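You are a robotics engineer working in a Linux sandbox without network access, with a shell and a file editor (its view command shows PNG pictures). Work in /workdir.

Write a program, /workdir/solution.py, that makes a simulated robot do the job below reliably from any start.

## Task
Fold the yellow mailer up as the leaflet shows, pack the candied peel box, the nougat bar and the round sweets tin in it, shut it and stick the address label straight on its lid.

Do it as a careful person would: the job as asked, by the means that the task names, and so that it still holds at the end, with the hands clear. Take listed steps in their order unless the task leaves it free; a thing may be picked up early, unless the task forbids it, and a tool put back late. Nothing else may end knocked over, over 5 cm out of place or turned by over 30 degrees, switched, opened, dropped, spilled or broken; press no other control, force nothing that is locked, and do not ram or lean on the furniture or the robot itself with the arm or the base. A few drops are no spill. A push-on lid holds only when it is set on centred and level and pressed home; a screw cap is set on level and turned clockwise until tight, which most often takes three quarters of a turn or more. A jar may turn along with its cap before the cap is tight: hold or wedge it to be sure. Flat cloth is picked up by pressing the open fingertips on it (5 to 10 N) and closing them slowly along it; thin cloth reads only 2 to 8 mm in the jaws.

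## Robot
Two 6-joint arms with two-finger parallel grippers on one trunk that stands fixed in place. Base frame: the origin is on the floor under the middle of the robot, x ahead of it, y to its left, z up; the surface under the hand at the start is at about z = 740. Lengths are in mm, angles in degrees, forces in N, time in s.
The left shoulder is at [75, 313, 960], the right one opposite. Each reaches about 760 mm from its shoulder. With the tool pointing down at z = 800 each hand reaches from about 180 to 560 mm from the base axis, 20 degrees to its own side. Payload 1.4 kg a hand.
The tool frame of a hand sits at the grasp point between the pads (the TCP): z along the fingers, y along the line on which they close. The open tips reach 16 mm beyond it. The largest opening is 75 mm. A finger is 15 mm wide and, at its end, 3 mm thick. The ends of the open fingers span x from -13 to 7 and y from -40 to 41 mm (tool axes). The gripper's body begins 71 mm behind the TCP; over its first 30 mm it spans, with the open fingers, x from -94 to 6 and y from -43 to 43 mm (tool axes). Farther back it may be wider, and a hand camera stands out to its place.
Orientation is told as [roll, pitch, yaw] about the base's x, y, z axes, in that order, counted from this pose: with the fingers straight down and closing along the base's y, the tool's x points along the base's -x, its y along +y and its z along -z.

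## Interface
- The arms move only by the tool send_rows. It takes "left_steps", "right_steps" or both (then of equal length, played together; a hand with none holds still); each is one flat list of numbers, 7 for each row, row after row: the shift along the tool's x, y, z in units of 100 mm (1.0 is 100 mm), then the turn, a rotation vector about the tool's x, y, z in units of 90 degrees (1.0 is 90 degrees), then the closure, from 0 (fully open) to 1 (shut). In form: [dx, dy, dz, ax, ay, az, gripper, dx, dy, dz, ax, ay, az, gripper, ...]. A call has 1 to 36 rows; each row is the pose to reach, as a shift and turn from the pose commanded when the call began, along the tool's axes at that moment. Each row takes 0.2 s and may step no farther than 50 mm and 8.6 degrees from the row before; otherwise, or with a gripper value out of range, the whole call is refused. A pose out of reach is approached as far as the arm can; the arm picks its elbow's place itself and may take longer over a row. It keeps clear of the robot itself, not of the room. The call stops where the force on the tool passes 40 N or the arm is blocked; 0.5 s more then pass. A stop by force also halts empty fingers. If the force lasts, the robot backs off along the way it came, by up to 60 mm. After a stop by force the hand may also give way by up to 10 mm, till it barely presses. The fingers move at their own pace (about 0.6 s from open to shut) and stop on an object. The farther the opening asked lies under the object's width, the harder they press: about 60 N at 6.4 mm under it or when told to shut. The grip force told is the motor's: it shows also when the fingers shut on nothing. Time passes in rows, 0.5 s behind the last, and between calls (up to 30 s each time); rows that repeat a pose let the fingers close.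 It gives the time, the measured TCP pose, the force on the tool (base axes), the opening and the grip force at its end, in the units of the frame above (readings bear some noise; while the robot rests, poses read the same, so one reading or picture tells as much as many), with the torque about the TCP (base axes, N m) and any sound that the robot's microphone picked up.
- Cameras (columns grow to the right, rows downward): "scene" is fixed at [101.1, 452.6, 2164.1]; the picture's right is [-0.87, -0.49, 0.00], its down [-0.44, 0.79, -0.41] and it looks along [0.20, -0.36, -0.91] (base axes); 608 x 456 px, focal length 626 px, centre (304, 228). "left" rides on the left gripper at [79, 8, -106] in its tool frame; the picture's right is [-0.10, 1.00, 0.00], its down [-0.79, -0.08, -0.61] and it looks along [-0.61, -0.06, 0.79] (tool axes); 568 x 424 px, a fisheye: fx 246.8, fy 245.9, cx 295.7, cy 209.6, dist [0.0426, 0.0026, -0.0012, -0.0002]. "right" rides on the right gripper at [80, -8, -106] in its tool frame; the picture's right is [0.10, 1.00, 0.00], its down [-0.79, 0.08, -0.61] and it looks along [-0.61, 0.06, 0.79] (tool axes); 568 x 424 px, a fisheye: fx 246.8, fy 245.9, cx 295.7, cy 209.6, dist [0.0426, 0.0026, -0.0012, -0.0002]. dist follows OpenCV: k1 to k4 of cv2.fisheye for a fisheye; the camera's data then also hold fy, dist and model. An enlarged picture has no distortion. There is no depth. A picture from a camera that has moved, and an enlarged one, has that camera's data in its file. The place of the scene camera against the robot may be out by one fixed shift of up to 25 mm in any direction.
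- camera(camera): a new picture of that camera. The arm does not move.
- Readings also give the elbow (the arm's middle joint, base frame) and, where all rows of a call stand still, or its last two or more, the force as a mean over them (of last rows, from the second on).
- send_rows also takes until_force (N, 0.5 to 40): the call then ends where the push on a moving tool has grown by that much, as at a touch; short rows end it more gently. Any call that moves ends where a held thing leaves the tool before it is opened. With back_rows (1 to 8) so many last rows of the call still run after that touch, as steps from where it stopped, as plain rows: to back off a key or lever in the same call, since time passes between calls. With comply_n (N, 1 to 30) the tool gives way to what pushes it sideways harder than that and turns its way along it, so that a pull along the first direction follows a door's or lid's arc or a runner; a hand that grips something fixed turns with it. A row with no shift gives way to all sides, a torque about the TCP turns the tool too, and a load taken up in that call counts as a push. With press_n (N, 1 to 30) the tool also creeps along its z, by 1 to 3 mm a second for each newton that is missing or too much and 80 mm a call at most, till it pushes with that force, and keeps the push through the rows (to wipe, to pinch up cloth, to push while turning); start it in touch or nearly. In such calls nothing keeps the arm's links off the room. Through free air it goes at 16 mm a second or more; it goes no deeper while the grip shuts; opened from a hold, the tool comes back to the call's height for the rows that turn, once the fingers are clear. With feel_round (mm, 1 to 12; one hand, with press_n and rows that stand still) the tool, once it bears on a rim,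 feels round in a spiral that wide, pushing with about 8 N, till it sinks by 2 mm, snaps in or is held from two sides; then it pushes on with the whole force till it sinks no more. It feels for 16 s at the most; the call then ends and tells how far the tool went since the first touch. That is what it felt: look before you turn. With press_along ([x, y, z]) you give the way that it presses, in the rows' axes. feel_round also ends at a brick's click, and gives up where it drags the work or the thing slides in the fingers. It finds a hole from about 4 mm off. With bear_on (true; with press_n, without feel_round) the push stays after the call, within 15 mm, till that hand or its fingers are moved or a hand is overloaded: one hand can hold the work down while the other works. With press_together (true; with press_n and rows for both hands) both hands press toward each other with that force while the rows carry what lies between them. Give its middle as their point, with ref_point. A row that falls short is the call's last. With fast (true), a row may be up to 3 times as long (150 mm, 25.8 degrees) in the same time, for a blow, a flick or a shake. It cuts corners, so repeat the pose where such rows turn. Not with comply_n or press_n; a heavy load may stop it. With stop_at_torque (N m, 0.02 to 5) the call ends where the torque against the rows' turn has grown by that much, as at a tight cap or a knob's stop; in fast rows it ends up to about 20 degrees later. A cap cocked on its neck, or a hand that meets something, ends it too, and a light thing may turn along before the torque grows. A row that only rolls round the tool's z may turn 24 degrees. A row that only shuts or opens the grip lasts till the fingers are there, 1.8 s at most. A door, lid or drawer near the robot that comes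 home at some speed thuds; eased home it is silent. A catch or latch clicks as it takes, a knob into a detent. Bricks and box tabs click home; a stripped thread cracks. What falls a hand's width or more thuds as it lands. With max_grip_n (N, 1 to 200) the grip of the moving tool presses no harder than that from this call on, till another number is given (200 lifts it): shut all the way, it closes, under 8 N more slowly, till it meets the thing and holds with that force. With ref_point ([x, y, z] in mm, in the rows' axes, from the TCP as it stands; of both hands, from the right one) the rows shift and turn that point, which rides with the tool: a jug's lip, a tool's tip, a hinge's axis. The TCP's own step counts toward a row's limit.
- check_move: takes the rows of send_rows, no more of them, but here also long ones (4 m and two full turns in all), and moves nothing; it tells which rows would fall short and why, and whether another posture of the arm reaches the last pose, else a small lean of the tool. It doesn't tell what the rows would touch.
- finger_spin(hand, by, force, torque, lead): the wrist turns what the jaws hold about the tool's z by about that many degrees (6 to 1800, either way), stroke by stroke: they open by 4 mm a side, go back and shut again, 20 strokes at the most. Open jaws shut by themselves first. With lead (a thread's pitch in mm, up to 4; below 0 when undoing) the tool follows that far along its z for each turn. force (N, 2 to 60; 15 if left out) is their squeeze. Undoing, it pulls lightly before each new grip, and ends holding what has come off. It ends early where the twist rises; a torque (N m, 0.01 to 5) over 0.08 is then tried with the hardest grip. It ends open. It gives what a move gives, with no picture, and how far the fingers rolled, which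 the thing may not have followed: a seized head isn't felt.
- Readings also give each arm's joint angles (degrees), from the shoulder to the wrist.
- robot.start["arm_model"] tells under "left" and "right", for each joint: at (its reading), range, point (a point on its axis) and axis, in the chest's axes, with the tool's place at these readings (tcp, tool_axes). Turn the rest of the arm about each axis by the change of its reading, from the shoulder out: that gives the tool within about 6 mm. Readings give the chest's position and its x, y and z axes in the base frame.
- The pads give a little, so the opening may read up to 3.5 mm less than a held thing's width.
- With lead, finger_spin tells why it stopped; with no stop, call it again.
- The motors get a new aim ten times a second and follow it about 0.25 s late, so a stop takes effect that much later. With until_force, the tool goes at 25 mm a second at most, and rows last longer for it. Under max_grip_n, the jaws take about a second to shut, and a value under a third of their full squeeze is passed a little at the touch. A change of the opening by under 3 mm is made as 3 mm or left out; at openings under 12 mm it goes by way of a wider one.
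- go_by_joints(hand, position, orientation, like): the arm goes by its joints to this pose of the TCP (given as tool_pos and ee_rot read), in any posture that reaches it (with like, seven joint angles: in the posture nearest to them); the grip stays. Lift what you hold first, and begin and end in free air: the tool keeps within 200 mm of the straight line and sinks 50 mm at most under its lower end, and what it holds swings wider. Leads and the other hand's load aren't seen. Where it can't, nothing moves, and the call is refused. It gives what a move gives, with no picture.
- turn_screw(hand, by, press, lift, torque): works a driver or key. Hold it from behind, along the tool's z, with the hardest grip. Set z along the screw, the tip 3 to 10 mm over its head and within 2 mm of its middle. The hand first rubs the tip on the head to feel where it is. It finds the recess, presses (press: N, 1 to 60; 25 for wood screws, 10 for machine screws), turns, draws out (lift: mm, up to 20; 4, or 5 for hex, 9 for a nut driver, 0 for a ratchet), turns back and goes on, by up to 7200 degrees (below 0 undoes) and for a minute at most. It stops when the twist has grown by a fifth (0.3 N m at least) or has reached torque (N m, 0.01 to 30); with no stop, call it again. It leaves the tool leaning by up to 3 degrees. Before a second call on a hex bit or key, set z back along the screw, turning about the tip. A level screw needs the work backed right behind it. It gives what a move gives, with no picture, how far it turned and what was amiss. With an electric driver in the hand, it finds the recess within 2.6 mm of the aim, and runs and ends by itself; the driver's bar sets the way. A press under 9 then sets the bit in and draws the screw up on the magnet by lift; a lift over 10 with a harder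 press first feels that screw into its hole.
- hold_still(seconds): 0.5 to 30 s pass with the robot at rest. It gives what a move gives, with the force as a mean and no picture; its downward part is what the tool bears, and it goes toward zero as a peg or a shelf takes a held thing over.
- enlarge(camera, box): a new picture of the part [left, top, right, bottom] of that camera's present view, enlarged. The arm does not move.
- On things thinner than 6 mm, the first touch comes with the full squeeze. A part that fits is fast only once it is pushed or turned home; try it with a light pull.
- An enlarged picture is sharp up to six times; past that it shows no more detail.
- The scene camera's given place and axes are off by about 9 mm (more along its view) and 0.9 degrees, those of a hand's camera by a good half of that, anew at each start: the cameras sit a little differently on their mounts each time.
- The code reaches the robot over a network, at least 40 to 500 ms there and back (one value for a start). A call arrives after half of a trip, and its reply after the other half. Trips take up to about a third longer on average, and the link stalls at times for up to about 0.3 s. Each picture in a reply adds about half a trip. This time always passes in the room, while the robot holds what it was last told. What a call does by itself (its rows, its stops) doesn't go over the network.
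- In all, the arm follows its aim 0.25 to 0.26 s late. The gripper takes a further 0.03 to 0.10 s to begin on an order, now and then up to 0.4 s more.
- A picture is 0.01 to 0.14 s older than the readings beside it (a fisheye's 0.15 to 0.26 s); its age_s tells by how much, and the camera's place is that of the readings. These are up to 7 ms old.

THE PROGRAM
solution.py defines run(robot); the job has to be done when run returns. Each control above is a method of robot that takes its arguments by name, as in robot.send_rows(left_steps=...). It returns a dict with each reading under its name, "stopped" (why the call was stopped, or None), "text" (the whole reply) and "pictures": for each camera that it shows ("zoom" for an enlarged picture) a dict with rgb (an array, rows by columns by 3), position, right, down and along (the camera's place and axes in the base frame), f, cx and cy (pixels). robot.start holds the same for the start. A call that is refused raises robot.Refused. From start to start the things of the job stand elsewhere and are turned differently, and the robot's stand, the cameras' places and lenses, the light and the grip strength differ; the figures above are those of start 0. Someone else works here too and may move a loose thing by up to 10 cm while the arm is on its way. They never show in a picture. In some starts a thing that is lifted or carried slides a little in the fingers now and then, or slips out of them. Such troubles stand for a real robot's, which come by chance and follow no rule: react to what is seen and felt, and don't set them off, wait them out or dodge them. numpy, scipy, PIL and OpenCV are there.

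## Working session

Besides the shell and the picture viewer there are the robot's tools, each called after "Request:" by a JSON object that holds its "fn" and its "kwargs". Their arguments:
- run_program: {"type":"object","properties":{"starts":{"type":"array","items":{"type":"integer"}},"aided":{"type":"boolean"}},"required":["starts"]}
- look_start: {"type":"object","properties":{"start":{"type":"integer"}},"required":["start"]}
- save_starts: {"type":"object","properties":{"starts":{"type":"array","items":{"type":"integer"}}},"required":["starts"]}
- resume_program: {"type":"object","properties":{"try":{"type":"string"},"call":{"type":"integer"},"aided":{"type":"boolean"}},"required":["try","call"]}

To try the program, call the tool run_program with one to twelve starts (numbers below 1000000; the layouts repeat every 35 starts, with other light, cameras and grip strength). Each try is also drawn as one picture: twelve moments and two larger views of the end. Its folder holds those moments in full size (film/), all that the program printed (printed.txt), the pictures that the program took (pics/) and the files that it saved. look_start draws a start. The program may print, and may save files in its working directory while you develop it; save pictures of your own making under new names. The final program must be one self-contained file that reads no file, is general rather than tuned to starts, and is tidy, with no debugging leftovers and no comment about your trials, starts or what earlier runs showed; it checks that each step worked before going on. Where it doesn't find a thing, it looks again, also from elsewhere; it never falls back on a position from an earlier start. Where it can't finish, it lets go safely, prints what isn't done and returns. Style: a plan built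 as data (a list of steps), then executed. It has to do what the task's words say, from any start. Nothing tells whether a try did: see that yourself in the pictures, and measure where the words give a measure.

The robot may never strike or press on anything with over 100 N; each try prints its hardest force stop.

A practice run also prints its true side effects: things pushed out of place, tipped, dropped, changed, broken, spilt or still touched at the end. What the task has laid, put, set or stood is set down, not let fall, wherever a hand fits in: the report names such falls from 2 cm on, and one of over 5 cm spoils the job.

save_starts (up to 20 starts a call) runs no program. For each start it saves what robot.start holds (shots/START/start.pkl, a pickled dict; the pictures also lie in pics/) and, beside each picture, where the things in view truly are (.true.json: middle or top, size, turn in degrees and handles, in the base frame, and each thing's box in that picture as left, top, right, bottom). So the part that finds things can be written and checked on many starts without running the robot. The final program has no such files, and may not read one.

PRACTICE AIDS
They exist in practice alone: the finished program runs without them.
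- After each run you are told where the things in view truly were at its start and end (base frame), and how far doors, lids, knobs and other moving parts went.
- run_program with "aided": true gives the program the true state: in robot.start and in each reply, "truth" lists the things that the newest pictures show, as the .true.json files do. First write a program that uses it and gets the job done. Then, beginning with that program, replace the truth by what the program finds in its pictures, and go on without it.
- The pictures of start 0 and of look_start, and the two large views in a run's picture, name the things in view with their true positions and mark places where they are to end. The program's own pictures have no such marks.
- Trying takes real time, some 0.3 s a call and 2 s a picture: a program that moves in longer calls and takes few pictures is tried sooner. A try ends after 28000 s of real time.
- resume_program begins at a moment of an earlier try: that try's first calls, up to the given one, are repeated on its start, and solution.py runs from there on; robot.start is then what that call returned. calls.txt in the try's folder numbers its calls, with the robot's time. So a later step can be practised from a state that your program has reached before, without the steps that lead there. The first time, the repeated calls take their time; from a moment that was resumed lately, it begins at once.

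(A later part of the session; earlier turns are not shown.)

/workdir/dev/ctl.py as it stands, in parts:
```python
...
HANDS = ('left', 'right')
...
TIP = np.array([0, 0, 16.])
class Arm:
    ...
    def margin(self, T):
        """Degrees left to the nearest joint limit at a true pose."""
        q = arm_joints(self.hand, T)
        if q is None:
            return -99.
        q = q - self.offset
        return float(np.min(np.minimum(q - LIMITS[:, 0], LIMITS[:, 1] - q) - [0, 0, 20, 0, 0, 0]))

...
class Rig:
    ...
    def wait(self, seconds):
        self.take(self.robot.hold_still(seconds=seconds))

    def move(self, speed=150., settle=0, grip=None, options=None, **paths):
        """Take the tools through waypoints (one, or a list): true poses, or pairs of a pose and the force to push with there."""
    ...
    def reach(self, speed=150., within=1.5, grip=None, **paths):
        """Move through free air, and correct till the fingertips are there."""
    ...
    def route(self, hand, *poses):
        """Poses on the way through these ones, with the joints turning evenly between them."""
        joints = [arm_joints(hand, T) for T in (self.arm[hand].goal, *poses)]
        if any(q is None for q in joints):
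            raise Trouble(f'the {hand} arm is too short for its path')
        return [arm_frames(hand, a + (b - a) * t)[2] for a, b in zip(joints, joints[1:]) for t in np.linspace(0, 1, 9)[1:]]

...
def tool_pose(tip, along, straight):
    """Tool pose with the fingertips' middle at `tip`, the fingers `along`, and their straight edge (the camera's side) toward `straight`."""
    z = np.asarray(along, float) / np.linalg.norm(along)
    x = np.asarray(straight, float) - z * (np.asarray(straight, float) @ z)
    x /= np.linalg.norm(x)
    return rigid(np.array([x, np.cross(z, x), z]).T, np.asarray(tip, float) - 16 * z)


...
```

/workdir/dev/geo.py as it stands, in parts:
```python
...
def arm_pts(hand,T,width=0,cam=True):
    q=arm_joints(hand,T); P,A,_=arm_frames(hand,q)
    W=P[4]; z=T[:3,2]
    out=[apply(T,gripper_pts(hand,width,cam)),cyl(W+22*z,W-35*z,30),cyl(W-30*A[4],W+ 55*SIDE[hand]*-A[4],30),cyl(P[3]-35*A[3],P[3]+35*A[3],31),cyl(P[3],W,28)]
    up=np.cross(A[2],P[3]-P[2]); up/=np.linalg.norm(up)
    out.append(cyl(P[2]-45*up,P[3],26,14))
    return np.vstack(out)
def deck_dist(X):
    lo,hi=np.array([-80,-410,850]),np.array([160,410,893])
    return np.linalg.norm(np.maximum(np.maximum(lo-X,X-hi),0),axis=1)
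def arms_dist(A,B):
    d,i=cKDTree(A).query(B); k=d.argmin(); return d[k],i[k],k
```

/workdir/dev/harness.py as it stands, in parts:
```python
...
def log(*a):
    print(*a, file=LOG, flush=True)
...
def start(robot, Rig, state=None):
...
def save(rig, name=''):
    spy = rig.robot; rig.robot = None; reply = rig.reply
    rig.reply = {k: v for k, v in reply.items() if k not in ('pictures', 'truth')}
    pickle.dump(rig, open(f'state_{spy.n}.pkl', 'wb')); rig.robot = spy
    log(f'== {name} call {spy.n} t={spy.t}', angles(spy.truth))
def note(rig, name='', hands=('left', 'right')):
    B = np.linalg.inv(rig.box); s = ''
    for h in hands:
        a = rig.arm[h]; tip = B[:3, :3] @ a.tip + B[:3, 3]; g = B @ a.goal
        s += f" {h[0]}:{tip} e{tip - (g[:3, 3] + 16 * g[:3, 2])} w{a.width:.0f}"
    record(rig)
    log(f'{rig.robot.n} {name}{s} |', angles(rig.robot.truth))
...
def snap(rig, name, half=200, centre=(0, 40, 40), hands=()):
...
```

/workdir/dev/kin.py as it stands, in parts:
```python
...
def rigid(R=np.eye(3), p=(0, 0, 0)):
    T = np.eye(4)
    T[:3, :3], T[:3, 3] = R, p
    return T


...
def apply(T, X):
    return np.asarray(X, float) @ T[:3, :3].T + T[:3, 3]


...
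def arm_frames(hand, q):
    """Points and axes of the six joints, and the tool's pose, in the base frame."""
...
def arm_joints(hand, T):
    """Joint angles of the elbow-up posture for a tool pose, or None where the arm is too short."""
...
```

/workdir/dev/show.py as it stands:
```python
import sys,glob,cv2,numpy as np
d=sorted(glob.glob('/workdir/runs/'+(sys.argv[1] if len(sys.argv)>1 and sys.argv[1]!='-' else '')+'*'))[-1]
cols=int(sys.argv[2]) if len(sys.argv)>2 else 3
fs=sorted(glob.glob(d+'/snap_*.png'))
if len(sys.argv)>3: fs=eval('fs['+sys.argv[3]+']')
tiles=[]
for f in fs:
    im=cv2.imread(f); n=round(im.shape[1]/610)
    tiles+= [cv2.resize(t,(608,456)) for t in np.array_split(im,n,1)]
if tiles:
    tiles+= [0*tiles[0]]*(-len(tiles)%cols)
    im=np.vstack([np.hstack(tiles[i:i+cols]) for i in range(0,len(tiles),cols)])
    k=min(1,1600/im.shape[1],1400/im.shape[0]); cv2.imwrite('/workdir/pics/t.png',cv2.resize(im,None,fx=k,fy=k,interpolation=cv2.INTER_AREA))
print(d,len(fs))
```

View /workdir/pics/starts0.png

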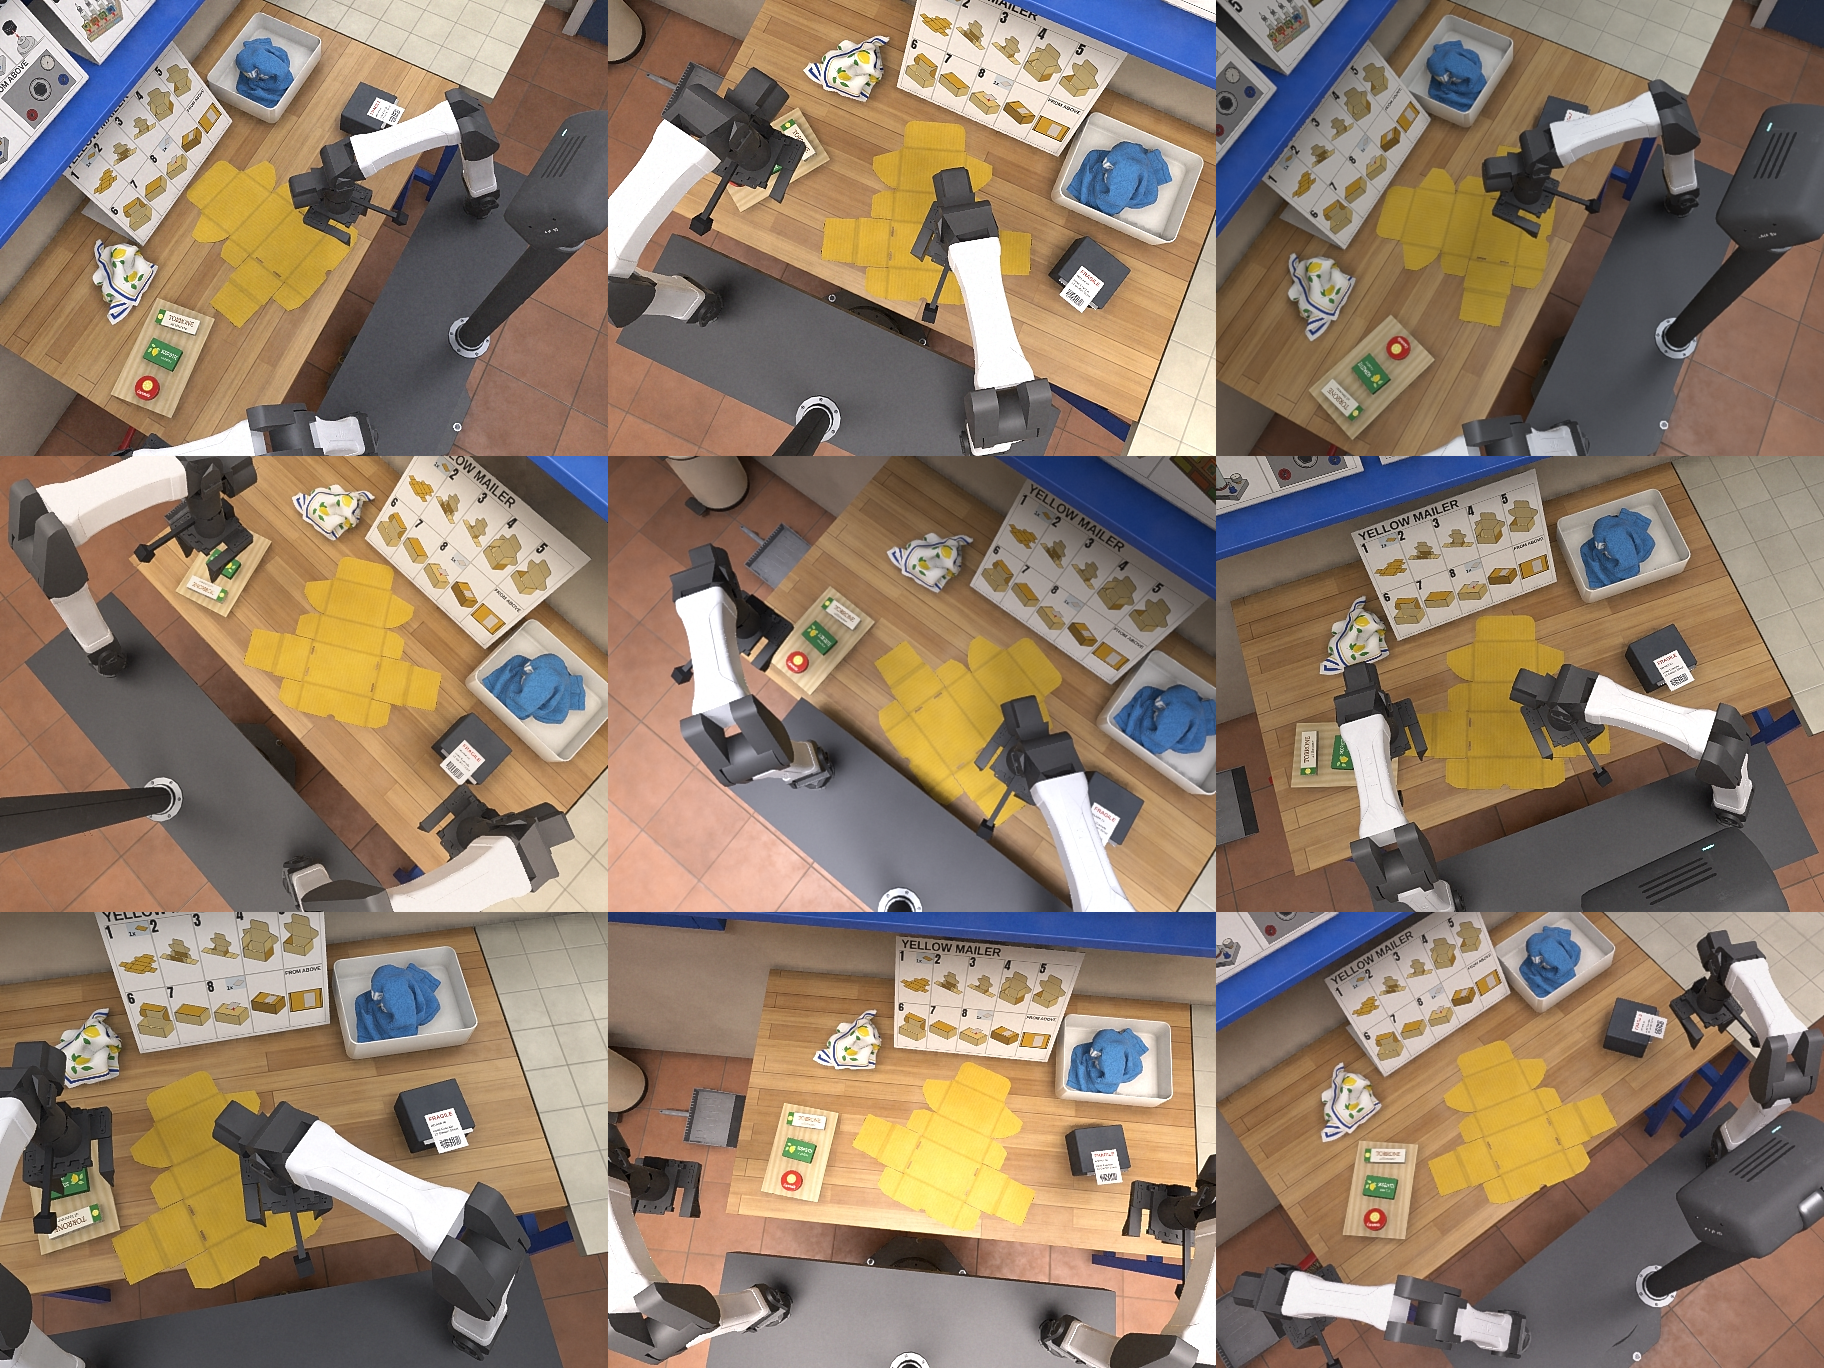

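```bash
cd /workdir && cat > solution.py <<'E'
import sys; sys.path.insert(0,'/workdir/dev')
from ctl import *
from harness import *
def hand_pose(tip, lean_to, lean, straight, lean2_to=None, lean2=0):
    """tool with its body leaning toward lean_to"""
    a=np.array([0,0,-1.])-np.tan(np.radians(lean))*np.array(lean_to,float)
    if lean2: a=a-np.tan(np.radians(lean2))*np.array(lean2_to,float)
    return tool_pose(tip,a,straight)
def corner(T,p=(6,0,16)):
    """shift pose so that the given tool point lies where the tip's middle was"""
    return T@rigid(p=TIP-np.array(p))
def run(robot):
    rig=start(robot,Rig,('007',35))
    try:
        B=rig.box; W=lambda f: B[:3,:3]@np.array(f,float)
        hold=lambda z: B@corner(hand_pose([5,8,z],[-1,0,0],35,[-1,0,0]))
        def F(v,z): return B@corner(hand_pose([35,v,z],[1,0,0],30,[1,0,0],[0,-1,0],15),(6,0,16))
        log(rig.arm['right'].margin(F(-140,30)),rig.arm['left'].margin(hold(3)))
        rig.reach(left=rig.route('left',hold(100),hold(20)),right=rig.route('right',F(-136,100),F(-136,15)),grip={'left':0,'right':1}); note(rig,'over')
        rig.move(40,1,left=[hold(2),(hold(2),W([0,0,-15]))],right=[F(-136,1),(F(-136,1),W([0,0,-1]))]); note(rig,'hold')
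        rig.move(30,1,right=[(F(-128,1),W([0,0,-1])),(F(-128,1),W([0,4,-1]))]); note(rig,'push')
        snap(rig,'edge',hands=['right']); save(rig,'edge')
        def arc(t,N=4,Ft=0.7):
            c,s=np.cos(np.radians(t)),np.sin(np.radians(t))
            return (F(-54-74*c,1+74*s),W([0,N*c+Ft*s,-N*s+Ft*c]))
        last=0
        for t in (10,20,40,60):
            rig.move(40,0,right=[arc(x) for x in np.linspace(last,t,4)[1:]]); note(rig,f't{t}'); last=t
        snap(rig,'up',hands=['right']); save(rig,'up')
        rig.move(40,2,right=F(-130,90)); note(rig,'off')
        rig.wait(3); snap(rig,'rest',hands=['right']); save(rig,'rest')
    except Exception:
        log(traceback.format_exc())
E
cat > /tmp/chk.py <<'E'
import sys; sys.path.insert(0,'/workdir'); 
from solution import *
from geo import *
rig=pickle.load(open('/workdir/runs/007_start14/state_35.pkl','rb')); B=rig.box
hold=lambda z: B@corner(hand_pose([5,8,z],[-1,0,0],35,[-1,0,0]))
def F(v,z): return B@corner(hand_pose([35,v,z],[1,0,0],30,[1,0,0],[0,-1,0],15),(6,0,16))
for v,z in((-136,1),(-110,50),(-90,65),(-54,74),(-20,60)):
    L,R=arm_pts('left',hold(2),75),arm_pts('right',F(v,z),0)
    print(v,z,arms_dist(L,R)[0],deck_dist(R).min(),L[:,2].min(),R[:,2].min(),arm_joints('left',hold(2)),arm_joints('right',F(v,z)))
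E
python3 /tmp/chk.py
```

```text
-136 1 62.214271801536604 53.82647510511771 742.0 740.4305981007744 [ 38.7  53.1  81.9  20.2  64.4 -43.2] [ 39.5  17.7 151.  -18.1  75.4 -53. ]
-110 50 34.97045873073612 82.55069043791926 742.0 789.4305981007744 [ 38.7  53.1  81.9  20.2  64.4 -43.2] [ 36.1   9.  143.1  -0.6  73.7 -56.1]
-90 65 28.242096557981768 105.49104579139626 742.0 804.4305981007744 [ 38.7  53.1  81.9  20.2  64.4 -43.2] [ 33.9   9.3 137.6   5.1  72.7 -58.2]
-54 74 0.8602224123508975 142.5660872788908 742.0 813.4305981007744 [ 38.7  53.1  81.9  20.2  64.4 -43.2] [ 30.4  13.9 129.   10.3  71.1 -61.4]
-20 60 0.7107838464665687 172.54954330671472 742.0 799.4305981007744 [ 38.7  53.1  81.9  20.2  64.4 -43.2] [ 27.8  21.5 122.1  10.3  69.9 -63.9]
```

Request:
{"fn": "resume_program", "kwargs": {"try": "007_start14", "call": 35, "aided": true}}

```text
start 14: the program ran to its end; ended at 104 s after 17 calls; force stops 0; side effects: parcel is still touched; picture: runs/011_start14/film.png
truly, at the start (base frame, mm): yellow mailer middle [435.0, -54.0, 741.0], turned -87.0 degrees; candied peel box middle [536.0, 330.0, 757.0], turned -19.0 degrees; yellow mailer inside top [439.0, -54.0, 743.0], turned -87.0 degrees; nougat bar middle [556.0, 408.0, 757.0], turned -12.0 degrees; round sweets tin middle [516.0, 253.0, 757.0], turned -15.0 degrees; address label middle [438.0, -421.0, 815.0], turned -90.0 degrees; yellow mailer right front ear middle [352.0, -168.0, 741.0], turned to -0.0 degrees (shut 90.0, open 0.0); yellow mailer front wall middle [345.0, -59.0, 741.0], turned to 0.0 degrees (shut 90.0, open 0.0); yellow mailer right outer wall middle [442.0, -179.0, 741.0], turned to -0.0 degrees (shut 90.0, open 0.0); yellow mailer right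 wall top middle [444.0, -219.0, 741.0], turned to 0.0 degrees (shut 90.0, open 0.0); yellow mailer left front ear middle [340.0, 50.0, 741.0], turned to -0.0 degrees (shut 90.0, open 0.0); yellow mailer right inner wall middle [446.0, -258.0, 741.0], turned to 0.0 degrees (shut 90.0, open 0.0); yellow mailer right back ear middle [530.0, -158.0, 741.0], turned to 0.0 degrees (shut 90.0, open 0.0); yellow mailer back wall middle [525.0, -49.0, 741.0], turned to -0.0 degrees (shut 90.0, open 0.0); yellow mailer left outer wall middle [428.0, 70.0, 741.0], turned to -0.0 degrees (shut 90.0, open 0.0); yellow mailer left wall top middle [426.0, 110.0, 741.0], turned to 0.0 degrees (shut 90.0, open 0.0)
truly, at the end (base frame, mm): yellow mailer middle [435.0, -54.0, 741.0], turned -87.0 degrees; candied peel box middle [536.0, 330.0, 757.0], turned -19.0 degrees; yellow mailer inside top [439.0, -54.0, 743.0], turned -87.0 degrees; nougat bar middle [556.0, 408.0, 757.0], turned -12.0 degrees; round sweets tin middle [516.0, 253.0, 757.0], turned -15.0 degrees; address label middle [438.0, -421.0, 815.0], turned -90.0 degrees; yellow mailer back wall middle [526.0, -49.0, 741.0], turned to 0.0 degrees (shut 90.0, open 0.0); yellow mailer front wall middle [345.0, -59.0, 742.0], turned to 0.8 degrees (shut 90.0, open 0.0); yellow mailer left outer wall middle [428.0, 70.0, 742.0], turned to 0.0 degrees (shut 90.0, open 0.0); yellow mailer right outer wall middle [442.0, -179.0, 742.0], turned to 0.0 degrees (shut 90.0, open 0.0); yellow mailer right front ear middle [352.0, -168.0, 742.0], turned to 0.0 degrees (shut 90.0, open 0.0); yellow mailer left back ear middle [518.0, 59.0, 742.0], turned to 0.0 degrees (shut 90.0, open 0.0); yellow mailer right back ear middle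 [530.0, -158.0, 742.0], turned to 0.0 degrees (shut 90.0, open 0.0); yellow mailer left front ear middle [340.0, 49.0, 742.0], turned to 0.0 degrees (shut 90.0, open 0.0); yellow mailer left wall top middle [426.0, 110.0, 742.0], turned to -0.0 degrees (shut 90.0, open 0.0); yellow mailer right wall top middle [445.0, -219.0, 742.0], turned to -0.0 degrees (shut 90.0, open 0.0)
truly, parts that move: yellow mailer right front ear turns from 90 (shut) to 0 (open) degrees: -0 at the start, -0 to -0 on the way, 0 at the end; yellow mailer front wall turns from 90 (shut) to 0 (open) degrees: 0 at the start, 0 to 0.8 on the way, 0.8 at the end; yellow mailer right outer wall turns from 90 (shut) to 0 (open) degrees: -0 at the start, -0 to -0 on the way, 0 at the end; yellow mailer right wall top turns from 90 (shut) to 0 (open) degrees: 0 at the start, 0 to 0 on the way, -0 at the end; yellow mailer left front ear turns from 90 (shut) to 0 (open) degrees: -0 at the start, -0 to -0 on the way, 0 at the end; yellow mailer right inner wall turns from 90 (shut) to 0 (open) degrees: 0 at the start, 0 to 0 on the way, 0 at the end; yellow mailer right back ear turns from 90 (shut) to 0 (open) degrees: 0 at the start, 0 to 0 on the way, 0 at the end; yellow mailer back wall turns from 90 (shut) to 0 (open) degrees: -0 at the start, -0 to -0 on the way, 0 at the end
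```

```bash
cd /workdir && cat runs/011_start14/log.txt; python3 dev/show.py - 2
```

```text
4.582342793211637 59.55157401128355
38 over l:[ 9.4  8.3 24.1] e[-0.6  0.3  0.7] w75 r:[  29.2 -136.8   17.9] e[-0.5 -0.   0. ] w0 | box=[435.0, -54.0, 741.0],-87.0,t0
39 hold l:[4.8 3.6 2. ] e[-5.1 -4.4 -3.4] w74 r:[  30.3 -137.7    4.9] e[ 0.6 -0.9  1.1] w0 | box=[435.0, -54.0, 741.0],-87.0,t0
40 push l:[4.7 3.8 2. ] e[-5.3 -4.2 -3.4] w75 r:[  29.7 -127.3    5.8] e[-0.1  1.5  2. ] w0 | box=[435.0, -54.0, 741.0],-87.0,t0
42 edge l:[4.7 3.8 2. ] e[-5.3 -4.2 -3.4] w75 r:[  29.7 -127.3    5.8] e[-0.1  1.5  2. ] w0 | box=[435.0, -54.0, 741.0],-87.0,t0
== edge call 42 t=87.9 box=[435.0, -54.0, 741.0],-87.0,t0
43 t10 l:[4.7 3.8 1.9] e[-5.3 -4.2 -3.5] w75 r:[  20.  -101.5   33.8] e[-9.7 26.1 17.1] w0 | F=1 box=[435.0, -54.0, 741.0],-87.0,t0
44 t20 l:[4.7 3.8 2. ] e[-5.3 -4.2 -3.4] w75 r:[ 20.4 -98.1  44.7] e[-9.3 26.2 15.6] w0 | F=1 box=[435.0, -54.0, 741.0],-87.0,t0
45 t40 l:[4.7 3.8 2. ] e[-5.3 -4.2 -3.4] w75 r:[ 28.4 -89.8  59.8] e[-1.4 21.7  8.4] w0 | F=1 box=[435.0, -54.0, 741.0],-87.0,t0
46 t60 l:[4.7 3.8 2. ] e[-5.3 -4.2 -3.4] w75 r:[ 32.9 -81.4  70. ] e[ 3.2 10.4  2.1] w0 | F=1 box=[435.0, -54.0, 741.0],-87.0,t0
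48 up l:[4.7 3.8 2. ] e[-5.3 -4.2 -3.4] w75 r:[ 32.9 -81.4  70. ] e[ 3.2 10.4  2.1] w0 | F=1 box=[435.0, -54.0, 741.0],-87.0,t0
== up call 48 t=95.2 F=1 box=[435.0, -54.0, 741.0],-87.0,t0
49 off l:[4.9 3.6 2. ] e[-5.  -4.4 -3.4] w75 r:[  28.5 -126.9   97.1] e[-1.3  3.9  4.3] w0 | F=1 box=[435.0, -54.0, 741.0],-87.0,t0
52 rest l:[4.9 3.8 2. ] e[-5.  -4.2 -3.4] w75 r:[  28.5 -126.9   97.1] e[-1.3  3.9  4.3] w0 | F=1 box=[435.0, -54.0, 741.0],-87.0,t0
== rest call 52 t=102.8 F=1 box=[435.0, -54.0, 741.0],-87.0,t0
/workdir/runs/011_start14 3
```

View /workdir/pics/t.png

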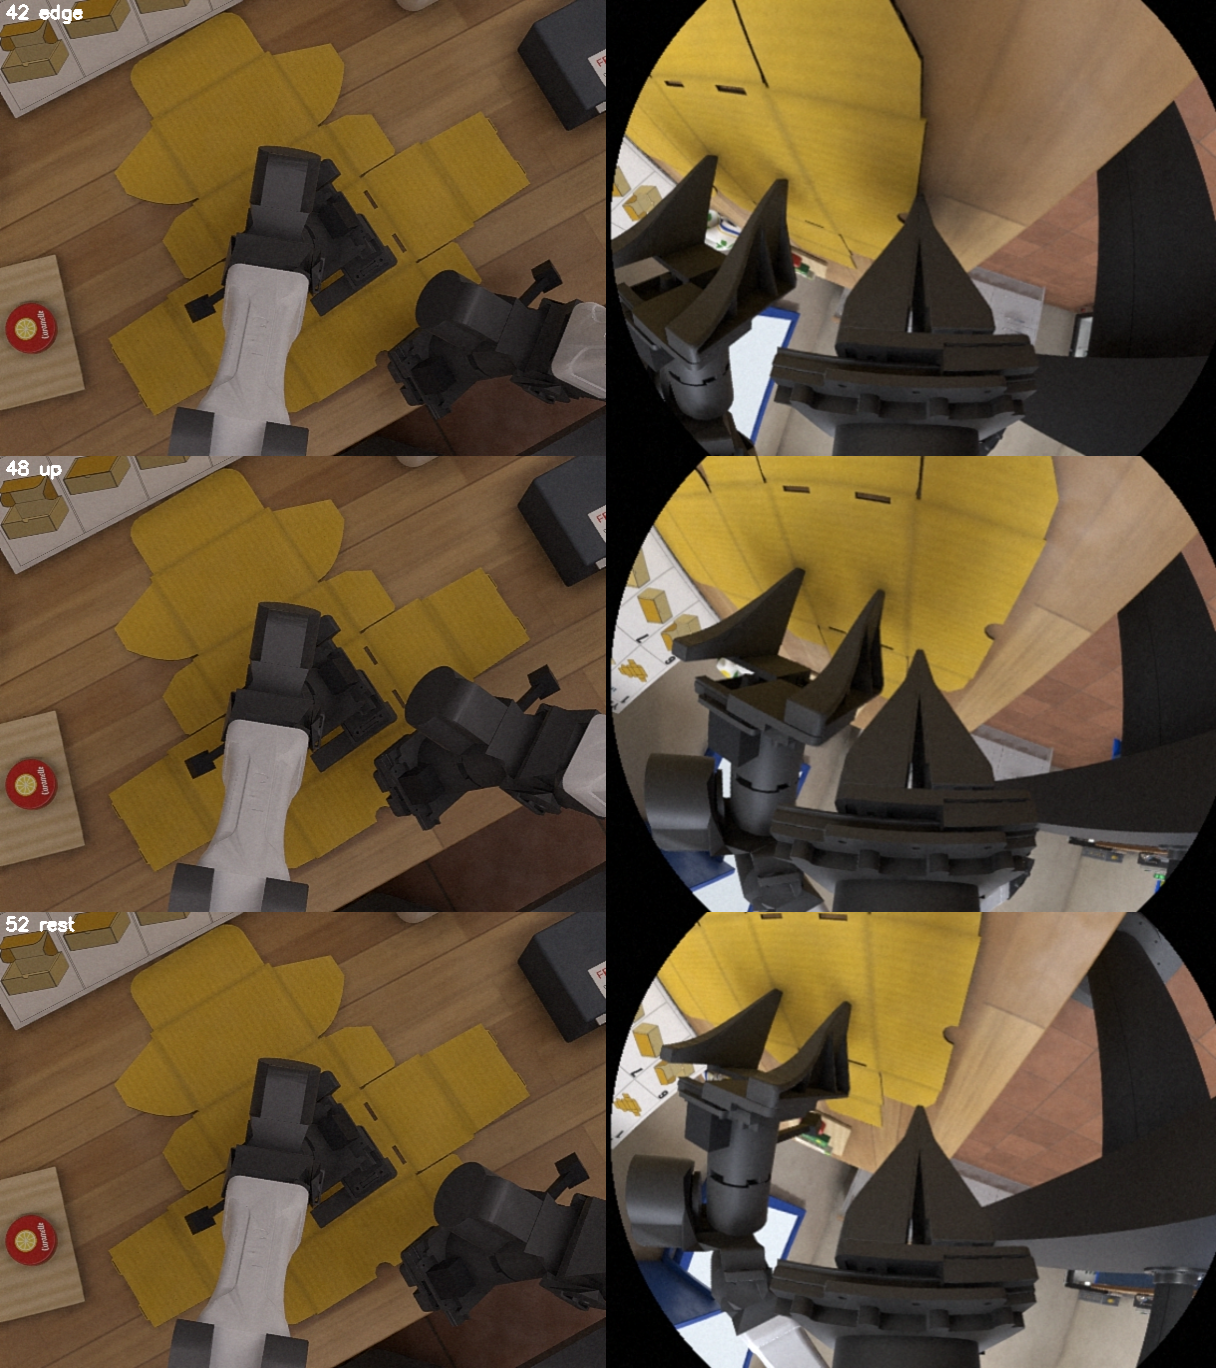

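```bash
cd /workdir && python3 - <<'E'
import sys,pickle; sys.path.insert(0,'dev')
from ctl import *
np.set_printoptions(suppress=True,precision=2,linewidth=200)
D=pickle.load(open('runs/011_start14/data.pkl','rb'))
for h in HANDS:
    for d in D:
        e=d[h]; qt=arm_joints(h,e['told']); P,A,T=arm_frames(h,e['q'])
        tau=np.sum(np.cross(T[:3,3]-P,e['F'])*A,1)*1e-3+A@np.array(e['M'])
        print(h[0],qt-e['q'],-tau,np.array(e['F']), -tau/np.radians(qt-e['q']))
E
cat runs/011_start14/calls.txt | tail -5 | cut -c1-300
```

```text
l [-0.3   1.    0.65  0.75 -0.6  -0.55] [-0.23  1.34  0.81  0.23  0.14  0.  ] [-0.3 -0.4  2.6] [ 43.92  77.05  71.41  17.64 -13.01  -0.22]
l [-0.31  6.55  3.01  5.24  3.23  0.48] [-0.11 10.43  5.65  1.37  0.7   0.22] [-1.6  1.2 21.1] [ 20.04  91.21 107.69  14.98  12.34  26.71]
l [-0.33  6.63  2.83  5.46  3.11  0.32] [0.   9.53 4.89 1.01 0.62 0.11] [-2.2  1.9 19.8] [-0.7  82.33 98.94 10.61 11.47 18.75]
l [-0.33  6.63  2.83  5.46  3.11  0.32] [0.   9.53 4.89 1.01 0.62 0.11] [-2.2  1.9 19.8] [-0.7  82.33 98.94 10.61 11.47 18.75]
l [-0.33  6.62  2.83  5.48  3.11  0.32] [0.16 9.85 5.06 1.07 0.61 0.12] [-2.1  2.2 20.4] [-28.45  85.23 102.55  11.2   11.16  21.15]
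l [-0.33  6.63  2.83  5.46  3.11  0.32] [-0.41 10.04  5.42  1.32  0.8   0.2 ] [-2.   0.8 20.3] [ 71.98  86.68 109.63  13.88  14.67  35.64]
l [-0.33  6.63  2.83  5.46  3.11  0.32] [-0.   10.27  5.2   1.05  0.74  0.14] [-2.5  2.3 21.4] [  0.06  88.65 105.36  10.99  13.57  24.24]
l [-0.33  6.63  2.83  5.46  3.11  0.32] [-0.05  9.63  4.77  0.92  0.71  0.15] [-2.8  2.5 20.2] [ 8.8  83.2  96.57  9.65 13.1  27.26]
l [-0.33  6.63  2.83  5.46  3.11  0.32] [-0.05  9.63  4.77  0.92  0.71  0.15] [-2.8  2.5 20.2] [ 8.8  83.2  96.57  9.65 13.1  27.26]
l [-0.29  6.6   2.87  5.45  3.27  0.36] [0.18 9.78 5.1  1.11 0.61 0.18] [-1.71  2.06 20.16] [-34.98  84.87 101.93  11.64  10.62  27.57]
l [-0.31  6.64  2.77  5.59  3.19  0.31] [-0.09  9.75  5.15  1.16  0.71  0.15] [-1.84  1.46 19.99] [ 16.08  84.08 106.44  11.94  12.69  27.28]
r [ 0.3   0.98  0.7  -0.83 -0.6   0.48] [-0.19  0.4   0.21  0.1   0.1   0.03] [-0.6  0.2  1.5] [-37.24  23.2   17.38  -6.89  -9.15   3.41]
r [ 0.27  1.65  0.72 -0.55  0.64  0.24] [-0.01  1.16 -0.17 -0.12  0.03 -0.01] [-2.4 -2.2  6.4] [ -1.38  40.24 -13.9   12.05   2.43  -1.68]
r [-0.94  1.13 -1.36 -3.49  1.66 -1.85] [-0.62 -0.39 -1.34 -0.74  0.38 -0.19] [-3.7 -0.7  1.4] [ 37.64 -19.68  56.56  12.18  13.31   5.9 ]
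r [-0.94  1.13 -1.36 -3.49  1.66 -1.85] [-0.62 -0.39 -1.34 -0.74  0.38 -0.19] [-3.7 -0.7  1.4] [ 37.64 -19.68  56.56  12.18  13.31   5.9 ]
r [-0.53 -0.44 -0.53 -0.3   0.5  -0.84] [-0.22 -0.68 -0.64 -0.33  0.12 -0.07] [-0.6  0.3 -1.8] [24.17 88.68 68.58 64.49 13.56  4.85]
r [-0.57 -0.69 -0.9   1.6   0.3  -1.02] [-0.12 -0.48 -0.37 -0.16  0.08 -0.07] [-0.2  0.4 -1.6] [12.44 39.96 23.71 -5.61 14.93  4.11]
r [-0.27 -0.94 -0.83  1.94 -0.55 -0.8 ] [-0.16 -0.97 -0.68 -0.25  0.05 -0.04] [ 0.2  0.7 -3.2] [33.32 59.31 46.95 -7.53 -5.3   2.69]
r [-0.5   1.5  -0.87  1.55 -0.92 -0.81] [-0.29 -0.32 -0.86 -0.45  0.13 -0.1 ] [-2.2 -0.5 -0.2] [ 33.38 -12.14  56.27 -16.81  -7.98   6.97]
r [-0.5   1.5  -0.87  1.55 -0.92 -0.81] [-0.29 -0.32 -0.86 -0.45  0.13 -0.1 ] [-2.2 -0.5 -0.2] [ 33.38 -12.14  56.27 -16.81  -7.98   6.97]
r [ 0.39 -0.54  0.95  1.05  0.33  0.28] [ 0.19  0.17  0.84  0.56 -0.05  0.11] [ 2.38  1.11 -0.5 ] [ 27.89 -17.86  50.15  30.42  -9.    22.56]
r [ 0.39 -0.54  0.95  1.05  0.33  0.28] [ 0.24  0.14  0.82  0.54 -0.13  0.16] [ 2.55  0.98 -0.51] [ 34.87 -15.08  49.39  29.42 -23.12  32.73]
48 96.2 s camera
49 98.9 s send_rows
50 102.8 s hold_still
51 103.2 s enlarge
52 103.8 s camera
```

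```bash
cd /workdir && cat >> dev/ctl.py <<'E'


def hand_pose(tip, straight, u=0., v=0., point=TIP):
    """Tool pose with its `point` at `tip` and its body leaning by these angles toward +u and +v."""
    T = tool_pose(tip, [-np.tan(np.radians(u)), -np.tan(np.radians(v)), -1], straight)
    return T @ rigid(p=TIP - np.asarray(point))
E
cat > solution.py <<'E'
import sys; sys.path.insert(0,'/workdir/dev')
from ctl import *
from harness import *
def run(robot):
    rig=start(robot,Rig,('011',42))
    try:
        B=rig.box; W=lambda f: B[:3,:3]@np.array(f,float)
        hold=lambda z: B@hand_pose([5,8,z],[-1,0,0],-35,0,(6,0,16))
        rig.move(40,0,left=(hold(2),W([0,0,-22])))
        for lu,lv,N in ((30,-15,9),(10,-5,9)):
            F=lambda v,z: B@hand_pose([35,v,z],[1,0,0],lu,lv,(6,0,16))
            rig.move(60,0,right=[F(-136,6)])
            rig.reach(right=F(-136,6))
            rig.move(30,1,right=[F(-136,0),(F(-136,0),W([0,0,-3]))]); note(rig,'down',['right'])
            rig.move(30,1,right=[(F(-128,0),W([0,0,-2])),(F(-128,0),W([0,N,-2]))]); note(rig,'push',['right'])
            rig.move(30,1,right=[(F(-128,0),W([0,N,0]))]); note(rig,'push',['right'])
            for z in (2,4,6,9,12,16,22,30):
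                t=np.arcsin(z/74)
                rig.move(30,0,right=(F(-54-74*np.cos(t),z),W([0,N*np.cos(t),-N*np.sin(t)]))); note(rig,f'z{z}',['right'])
                if apply(inv(B),rig.arm['right'].tip)[1]>-110: break
            snap(rig,'up',hands=['right']); save(rig,'up')
            if apply(inv(B),rig.arm['right'].tip)[1]<-110: break
            rig.move(60,0,right=[F(-100,30),F(-136,30)])
    except Exception:
        log(traceback.format_exc())
E
```

```text
(no output)
```

Request:
{"fn": "resume_program", "kwargs": {"try": "011_start14", "call": 42, "aided": true}}

```text
start 14: the program ran to its end; ended at 126 s after 29 calls; force stops 0; side effects: parcel is still touched; parcel front is still touched; picture: runs/012_start14/film.png
truly, at the start (base frame, mm): yellow mailer middle [435.0, -54.0, 741.0], turned -87.0 degrees; candied peel box middle [536.0, 330.0, 757.0], turned -19.0 degrees; yellow mailer inside top [439.0, -54.0, 743.0], turned -87.0 degrees; nougat bar middle [556.0, 408.0, 757.0], turned -12.0 degrees; round sweets tin middle [516.0, 253.0, 757.0], turned -15.0 degrees; address label middle [438.0, -421.0, 815.0], turned -90.0 degrees; yellow mailer right front ear middle [352.0, -168.0, 741.0], turned to -0.0 degrees (shut 90.0, open 0.0); yellow mailer front wall middle [345.0, -59.0, 741.0], turned to 0.0 degrees (shut 90.0, open 0.0); yellow mailer right outer wall middle [442.0, -179.0, 741.0], turned to -0.0 degrees (shut 90.0, open 0.0); yellow mailer right wall top middle [444.0, -219.0, 741.0], turned to 0.0 degrees (shut 90.0, open 0.0); yellow mailer left front ear middle [340.0, 50.0, 741.0], turned to -0.0 degrees (shut 90.0, open 0.0); yellow mailer right inner wall middle [446.0,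 -258.0, 741.0], turned to 0.0 degrees (shut 90.0, open 0.0); yellow mailer right back ear middle [530.0, -158.0, 741.0], turned to 0.0 degrees (shut 90.0, open 0.0); yellow mailer back wall middle [525.0, -49.0, 741.0], turned to -0.0 degrees (shut 90.0, open 0.0); yellow mailer left outer wall middle [428.0, 70.0, 741.0], turned to -0.0 degrees (shut 90.0, open 0.0); yellow mailer left wall top middle [426.0, 110.0, 741.0], turned to 0.0 degrees (shut 90.0, open 0.0)
truly, at the end (base frame, mm): yellow mailer middle [439.0, -54.0, 741.0], turned -87.0 degrees; candied peel box middle [536.0, 330.0, 757.0], turned -19.0 degrees; yellow mailer inside top [443.0, -54.0, 743.0], turned -87.0 degrees; nougat bar middle [556.0, 408.0, 757.0], turned -12.0 degrees; round sweets tin middle [516.0, 253.0, 757.0], turned -15.0 degrees; address label middle [438.0, -421.0, 815.0], turned -90.0 degrees; yellow mailer front wall middle [349.0, -59.0, 742.0], turned to 0.3 degrees (shut 90.0, open 0.0); yellow mailer back wall middle [529.0, -49.0, 742.0], turned to 0.0 degrees (shut 90.0, open 0.0); yellow mailer right front ear middle [357.0, -168.0, 742.0], turned to 0.0 degrees (shut 90.0, open 0.0); yellow mailer left outer wall middle [431.0, 71.0, 742.0], turned to 0.0 degrees (shut 90.0, open 0.0); yellow mailer right outer wall middle [446.0, -179.0, 742.0], turned to 0.0 degrees (shut 90.0, open 0.0); yellow mailer left back ear middle [521.0, 60.0, 742.0], turned to 0.0 degrees (shut 90.0, open 0.0); yellow mailer right back ear middle [534.0, -157.0, 742.0], turned to 0.0 degrees (shut 90.0, open 0.0); yellow mailer left front ear middle [343.0, 49.0, 742.0], turned to 0.0 degrees (shut 90.0, open 0.0); yellow mailer left wall top middle [429.0, 111.0, 742.0], turned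 to -0.0 degrees (shut 90.0, open 0.0); yellow mailer right wall top middle [449.0, -219.0, 742.0], turned to -0.0 degrees (shut 90.0, open 0.0)
truly, parts that move: yellow mailer right front ear turns from 90 (shut) to 0 (open) degrees: -0 at the start, -0 to -0 on the way, 0 at the end; yellow mailer front wall turns from 90 (shut) to 0 (open) degrees: 0 at the start, 0 to 0.5 on the way, 0.3 at the end; yellow mailer right outer wall turns from 90 (shut) to 0 (open) degrees: -0 at the start, -0 to -0 on the way, 0 at the end; yellow mailer right wall top turns from 90 (shut) to 0 (open) degrees: 0 at the start, 0 to 0 on the way, -0 at the end; yellow mailer left front ear turns from 90 (shut) to 0 (open) degrees: -0 at the start, -0 to -0 on the way, 0 at the end; yellow mailer right inner wall turns from 90 (shut) to 0 (open) degrees: 0 at the start, 0 to 0 on the way, 0 at the end; yellow mailer right back ear turns from 90 (shut) to 0 (open) degrees: 0 at the start, 0 to 0 on the way, 0 at the end; yellow mailer back wall turns from 90 (shut) to 0 (open) degrees: -0 at the start, -0 to -0 on the way, 0 at the end
```

```bash
cd /workdir && cat $(ls -d runs/* | tail -1)/log.txt; python3 dev/show.py - 2
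```

```text
46 down r:[  32.1 -140.     4.6] e[ 2.4 -3.3  1.8] w0 | box=[435.0, -54.0, 741.0],-87.0,t0
47 push r:[  32.3 -124.     5.6] e[2.5 4.8 2.8] w0 | box=[436.0, -54.0, 741.0],-87.0,t0
48 push r:[  32.  -123.7    5.9] e[2.3 5.1 3.1] w0 | box=[436.0, -54.0, 741.0],-87.0,t0
49 z2 r:[  31.9 -123.7    6.1] e[2.1 5.  1.3] w0 | box=[436.0, -54.0, 741.0],-87.0,t0
50 z4 r:[  31.4 -121.6    8.9] e[1.6 7.1 2.1] w0 | box=[438.0, -54.0, 741.0],-87.0,t0
51 z6 r:[ 13.5 -72.3  44.8] e[-16.2  56.2  36. ] w0 | box=[438.0, -54.0, 741.0],-87.0,t0
53 up l:[ 2.2  3.3 -1.2] e[-7.7 -4.7 -6.6] w75 r:[ 13.5 -72.3  44.8] e[-16.2  56.2  36. ] w0 | box=[438.0, -54.0, 741.0],-87.0,t0
== up call 53 t=101.3 box=[438.0, -54.0, 741.0],-87.0,t0
59 down r:[  29.8 -137.7    2.8] e[ 0.8 -1.6  1.7] w0 | box=[438.0, -54.0, 741.0],-87.0,t0
60 push r:[  27.9 -121.3    4.5] e[-1.1  6.8  3.4] w0 | box=[439.0, -54.0, 741.0],-87.0,t0
61 push r:[  27.9 -121.3    4.6] e[-1.2  6.8  3.5] w0 | box=[439.0, -54.0, 741.0],-87.0,t0
62 z2 r:[  27.8 -121.4    4.6] e[-1.3  6.7  1.5] w0 | box=[439.0, -54.0, 741.0],-87.0,t0
63 z4 r:[  27.8 -121.     5.2] e[-1.2  7.   0.2] w0 | box=[439.0, -54.0, 741.0],-87.0,t0
   !64 send_rows None ['right hand out of reach, approached as far as the arm can: row 1 (row 1: the arm would meet the other arm; short by 10.0 mm and 1.0 degrees)']
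64 z6 r:[  27.8 -120.9    5.2] e[ 0. -0.  0.] w0 | box=[439.0, -54.0, 741.0],-87.0,t0
   !65 send_rows None ['right hand out of reach, approached as far as the arm can: row 1 (row 1: the arm would meet the other arm; short by 21.0 mm and 4.0 degrees)']
65 z9 r:[  27.8 -120.9    5.3] e[ 0. -0. -0.] w0 | box=[439.0, -54.0, 741.0],-87.0,t0
   !66 send_rows None ['right hand out of reach, approached as far as the arm can: row 1 (row 1: the arm would meet the other arm; short by 26.0 mm and 5.0 degrees)']
66 z12 r:[  27.8 -120.9    5.3] e[ 0. -0. -0.] w0 | box=[439.0, -54.0, 741.0],-87.0,t0
   !67 send_rows None ['right hand out of reach, approached as far as the arm can: row 1 (row 1: the arm would meet the other arm; short by 28.0 mm and 5.0 degrees)']
67 z16 r:[  27.9 -120.8    5.3] e[-0. -0. -0.] w0 | box=[439.0, -54.0, 741.0],-87.0,t0
   !68 send_rows None ['right hand out of reach, approached as far as the arm can: row 1 (row 1: the arm would meet the other arm; short by 25.0 mm and 3.0 degrees)']
68 z22 r:[  27.9 -120.8    5.3] e[-0. -0. -0.] w0 | box=[439.0, -54.0, 741.0],-87.0,t0
   !69 send_rows None ['right hand out of reach, approached as far as the arm can: row 1 (row 1: the arm would meet the other arm; short by 21.0 mm and 3.0 degrees)']
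69 z30 r:[  28.  -120.8    5.3] e[-0.  0. -0.] w0 | box=[439.0, -54.0, 741.0],-87.0,t0
71 up l:[ 2.   3.7 -1.2] e[-7.9 -4.3 -6.7] w75 r:[  28.  -120.8    5.3] e[-0.  0. -0.] w0 | box=[439.0, -54.0, 741.0],-87.0,t0
== up call 71 t=124.5 box=[439.0, -54.0, 741.0],-87.0,t0
/workdir/runs/012_start14 2
```

```bash
cd /workdir && cat > solution.py <<'E'
import sys; sys.path.insert(0,'/workdir/dev')
from ctl import *
from harness import *
def run(robot):
    rig=start(robot,Rig,('007',35))
    try:
        B=rig.box; W=lambda f: B[:3,:3]@np.array(f,float)
        hold=lambda z: B@hand_pose([20,0,z],[1,0,0],35,0,(6,0,16))
        first=True
        for name,lean,w,N in (('pad',-12,75,5),('outer',-25,0,5),('pad',-35,75,5)):
            pt=(0,0,16) if w==0 else None
            def F(u,z):
                T=hand_pose([u,0,z],[0,-1,0],lean,0)
                s=-np.sign(T[0,1])
                return B@T@rigid(p=[0,-s*w/2,0])
            if first:
                rig.reach(left=rig.route('left',F(-248,100),F(-248,15)),right=rig.route('right',hold(100),hold(20)),grip={'left':1-w/75,'right':0}); note(rig,'over')
                rig.move(40,1,right=[hold(2),(hold(2),W([0,0,-18]))]); save(rig,'hold'); first=False
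            else:
                rig.reach(left=[F(-248,60),F(-248,15)],grip={'left':1-w/75})
            rig.move(30,1,left=[F(-248,0),(F(-248,0),W([0,0,-3]))]); note(rig,name+' down',['left'])
            rig.move(30,1,left=[(F(-239,0),W([0,0,-2])),(F(-239,0),W([N,0,-2]))]); note(rig,'push',['left'])
            snap(rig,name,hands=['left'],half=260)
            up=False
            for z in (2,4,6,9,12,16,22,30):
                t=np.arcsin(z/151)
                rig.move(30,0,left=(F(-88-151*np.cos(t),z),W([N*np.cos(t),0,-N*np.sin(t)]))); note(rig,f'z{z}',['left'])
                if np.linalg.norm(rig.arm['left'].tip-apply(rig.arm['left'].goal,TIP))>15: break
            else: up=True
            snap(rig,'up',hands=['left'],half=260); save(rig,'up')
            if up: break
            rig.move(60,0,left=[F(-220,60)])
    except Exception:
        log(traceback.format_exc())
E
sed -i "s/abs(t\['now'\]) > 0.6: out.append(f\"{SHORT.get(n, n)}={t\['now'\]:.0f}\")/abs(t['now']) > 0.15: out.append(f\"{SHORT.get(n, n)}={t['now']:.{int(abs(t['now'])<10)}f}\")/" dev/harness.py; grep -n "0.15" dev/harness.py
```

```text
13:        if 'now' in t and abs(t['now']) > 0.15: out.append(f"{SHORT.get(n, n)}={t['now']:.{int(abs(t['now'])<10)}f}")
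```

Request:
{"fn": "resume_program", "kwargs": {"try": "007_start14", "call": 35, "aided": true}}

```text
start 14: the program ran to its end; ended at 102 s after 19 calls; force stops 0; side effects: parcel is still touched; parcel left inner is still touched; picture: runs/013_start14/film.png
truly, at the start (base frame, mm): yellow mailer middle [435.0, -54.0, 741.0], turned -87.0 degrees; candied peel box middle [536.0, 330.0, 757.0], turned -19.0 degrees; yellow mailer inside top [439.0, -54.0, 743.0], turned -87.0 degrees; nougat bar middle [556.0, 408.0, 757.0], turned -12.0 degrees; round sweets tin middle [516.0, 253.0, 757.0], turned -15.0 degrees; address label middle [438.0, -421.0, 815.0], turned -90.0 degrees; yellow mailer right front ear middle [352.0, -168.0, 741.0], turned to -0.0 degrees (shut 90.0, open 0.0); yellow mailer front wall middle [345.0, -59.0, 741.0], turned to 0.0 degrees (shut 90.0, open 0.0); yellow mailer right outer wall middle [442.0, -179.0, 741.0], turned to -0.0 degrees (shut 90.0, open 0.0); yellow mailer right wall top middle [444.0, -219.0, 741.0], turned to 0.0 degrees (shut 90.0, open 0.0); yellow mailer left front ear middle [340.0, 50.0, 741.0], turned to -0.0 degrees (shut 90.0, open 0.0); yellow mailer right inner wall middle [446.0, -258.0, 741.0], turned to 0.0 degrees (shut 90.0, open 0.0); yellow mailer right back ear middle [530.0, -158.0, 741.0], turned to 0.0 degrees (shut 90.0, open 0.0); yellow mailer back wall middle [525.0, -49.0, 741.0], turned to -0.0 degrees (shut 90.0, open 0.0); yellow mailer left outer wall middle [428.0, 70.0, 741.0], turned to -0.0 degrees (shut 90.0, open 0.0); yellow mailer left wall top middle [426.0, 110.0, 741.0], turned to 0.0 degrees (shut 90.0, open 0.0)
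truly, at the end (base frame, mm): yellow mailer middle [435.0, -54.0, 741.0], turned -87.0 degrees; candied peel box middle [536.0, 330.0, 757.0], turned -19.0 degrees; yellow mailer inside top [439.0, -54.0, 743.0], turned -87.0 degrees; nougat bar middle [556.0, 408.0, 757.0], turned -12.0 degrees; round sweets tin middle [516.0, 253.0, 757.0], turned -15.0 degrees; address label middle [438.0, -421.0, 815.0], turned -90.0 degrees; yellow mailer left inner wall middle [424.0, 148.0, 755.0], turned to 4.8 degrees (shut 90.0, open 0.0); yellow mailer left wall top middle [426.0, 110.0, 747.0], turned to 5.1 degrees (shut 90.0, open 0.0); yellow mailer left outer wall middle [428.0, 70.0, 744.0], turned to 3.6 degrees (shut 90.0, open 0.0); yellow mailer front wall middle [345.0, -59.0, 741.0], turned to 0.0 degrees (shut 90.0, open 0.0); yellow mailer back wall middle [525.0, -49.0, 741.0], turned to 0.0 degrees (shut 90.0, open 0.0); yellow mailer right outer wall middle [442.0, -179.0, 741.0], turned to 0.0 degrees (shut 90.0, open 0.0); yellow mailer right front ear middle [352.0, -168.0, 741.0], turned to 0.0 degrees (shut 90.0, open 0.0); yellow mailer right back ear middle [530.0, -158.0, 741.0], turned to 0.0 degrees (shut 90.0, open 0.0); yellow mailer left back ear middle [518.0, 59.0, 741.0], turned to 0.0 degrees (shut 90.0, open 0.0); yellow mailer left front ear middle [340.0, 50.0, 742.0], turned to 0.0 degrees (shut 90.0, open 0.0)
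truly, parts that move: yellow mailer right front ear turns from 90 (shut) to 0 (open) degrees: -0 at the start, -0 to -0 on the way, 0 at the end; yellow mailer front wall turns from 90 (shut) to 0 (open) degrees: 0 at the start, 0 to 0 on the way, 0 at the end; yellow mailer right outer wall turns from 90 (shut) to 0 (open) degrees: -0 at the start, -0 to -0 on the way, 0 at the end; yellow mailer right wall top turns from 90 (shut) to 0 (open) degrees: 0 at the start, 0 to 0 on the way, 0 at the end; yellow mailer left front ear turns from 90 (shut) to 0 (open) degrees: -0 at the start, -0 to -0 on the way, 0 at the end; yellow mailer right inner wall turns from 90 (shut) to 0 (open) degrees: 0 at the start, 0 to 0 on the way, 0 at the end; yellow mailer right back ear turns from 90 (shut) to 0 (open) degrees: 0 at the start, 0 to 0 on the way, 0 at the end; yellow mailer back wall turns from 90 (shut) to 0 (open) degrees: -0 at the start, -0 to -0 on the way, 0 at the end
```

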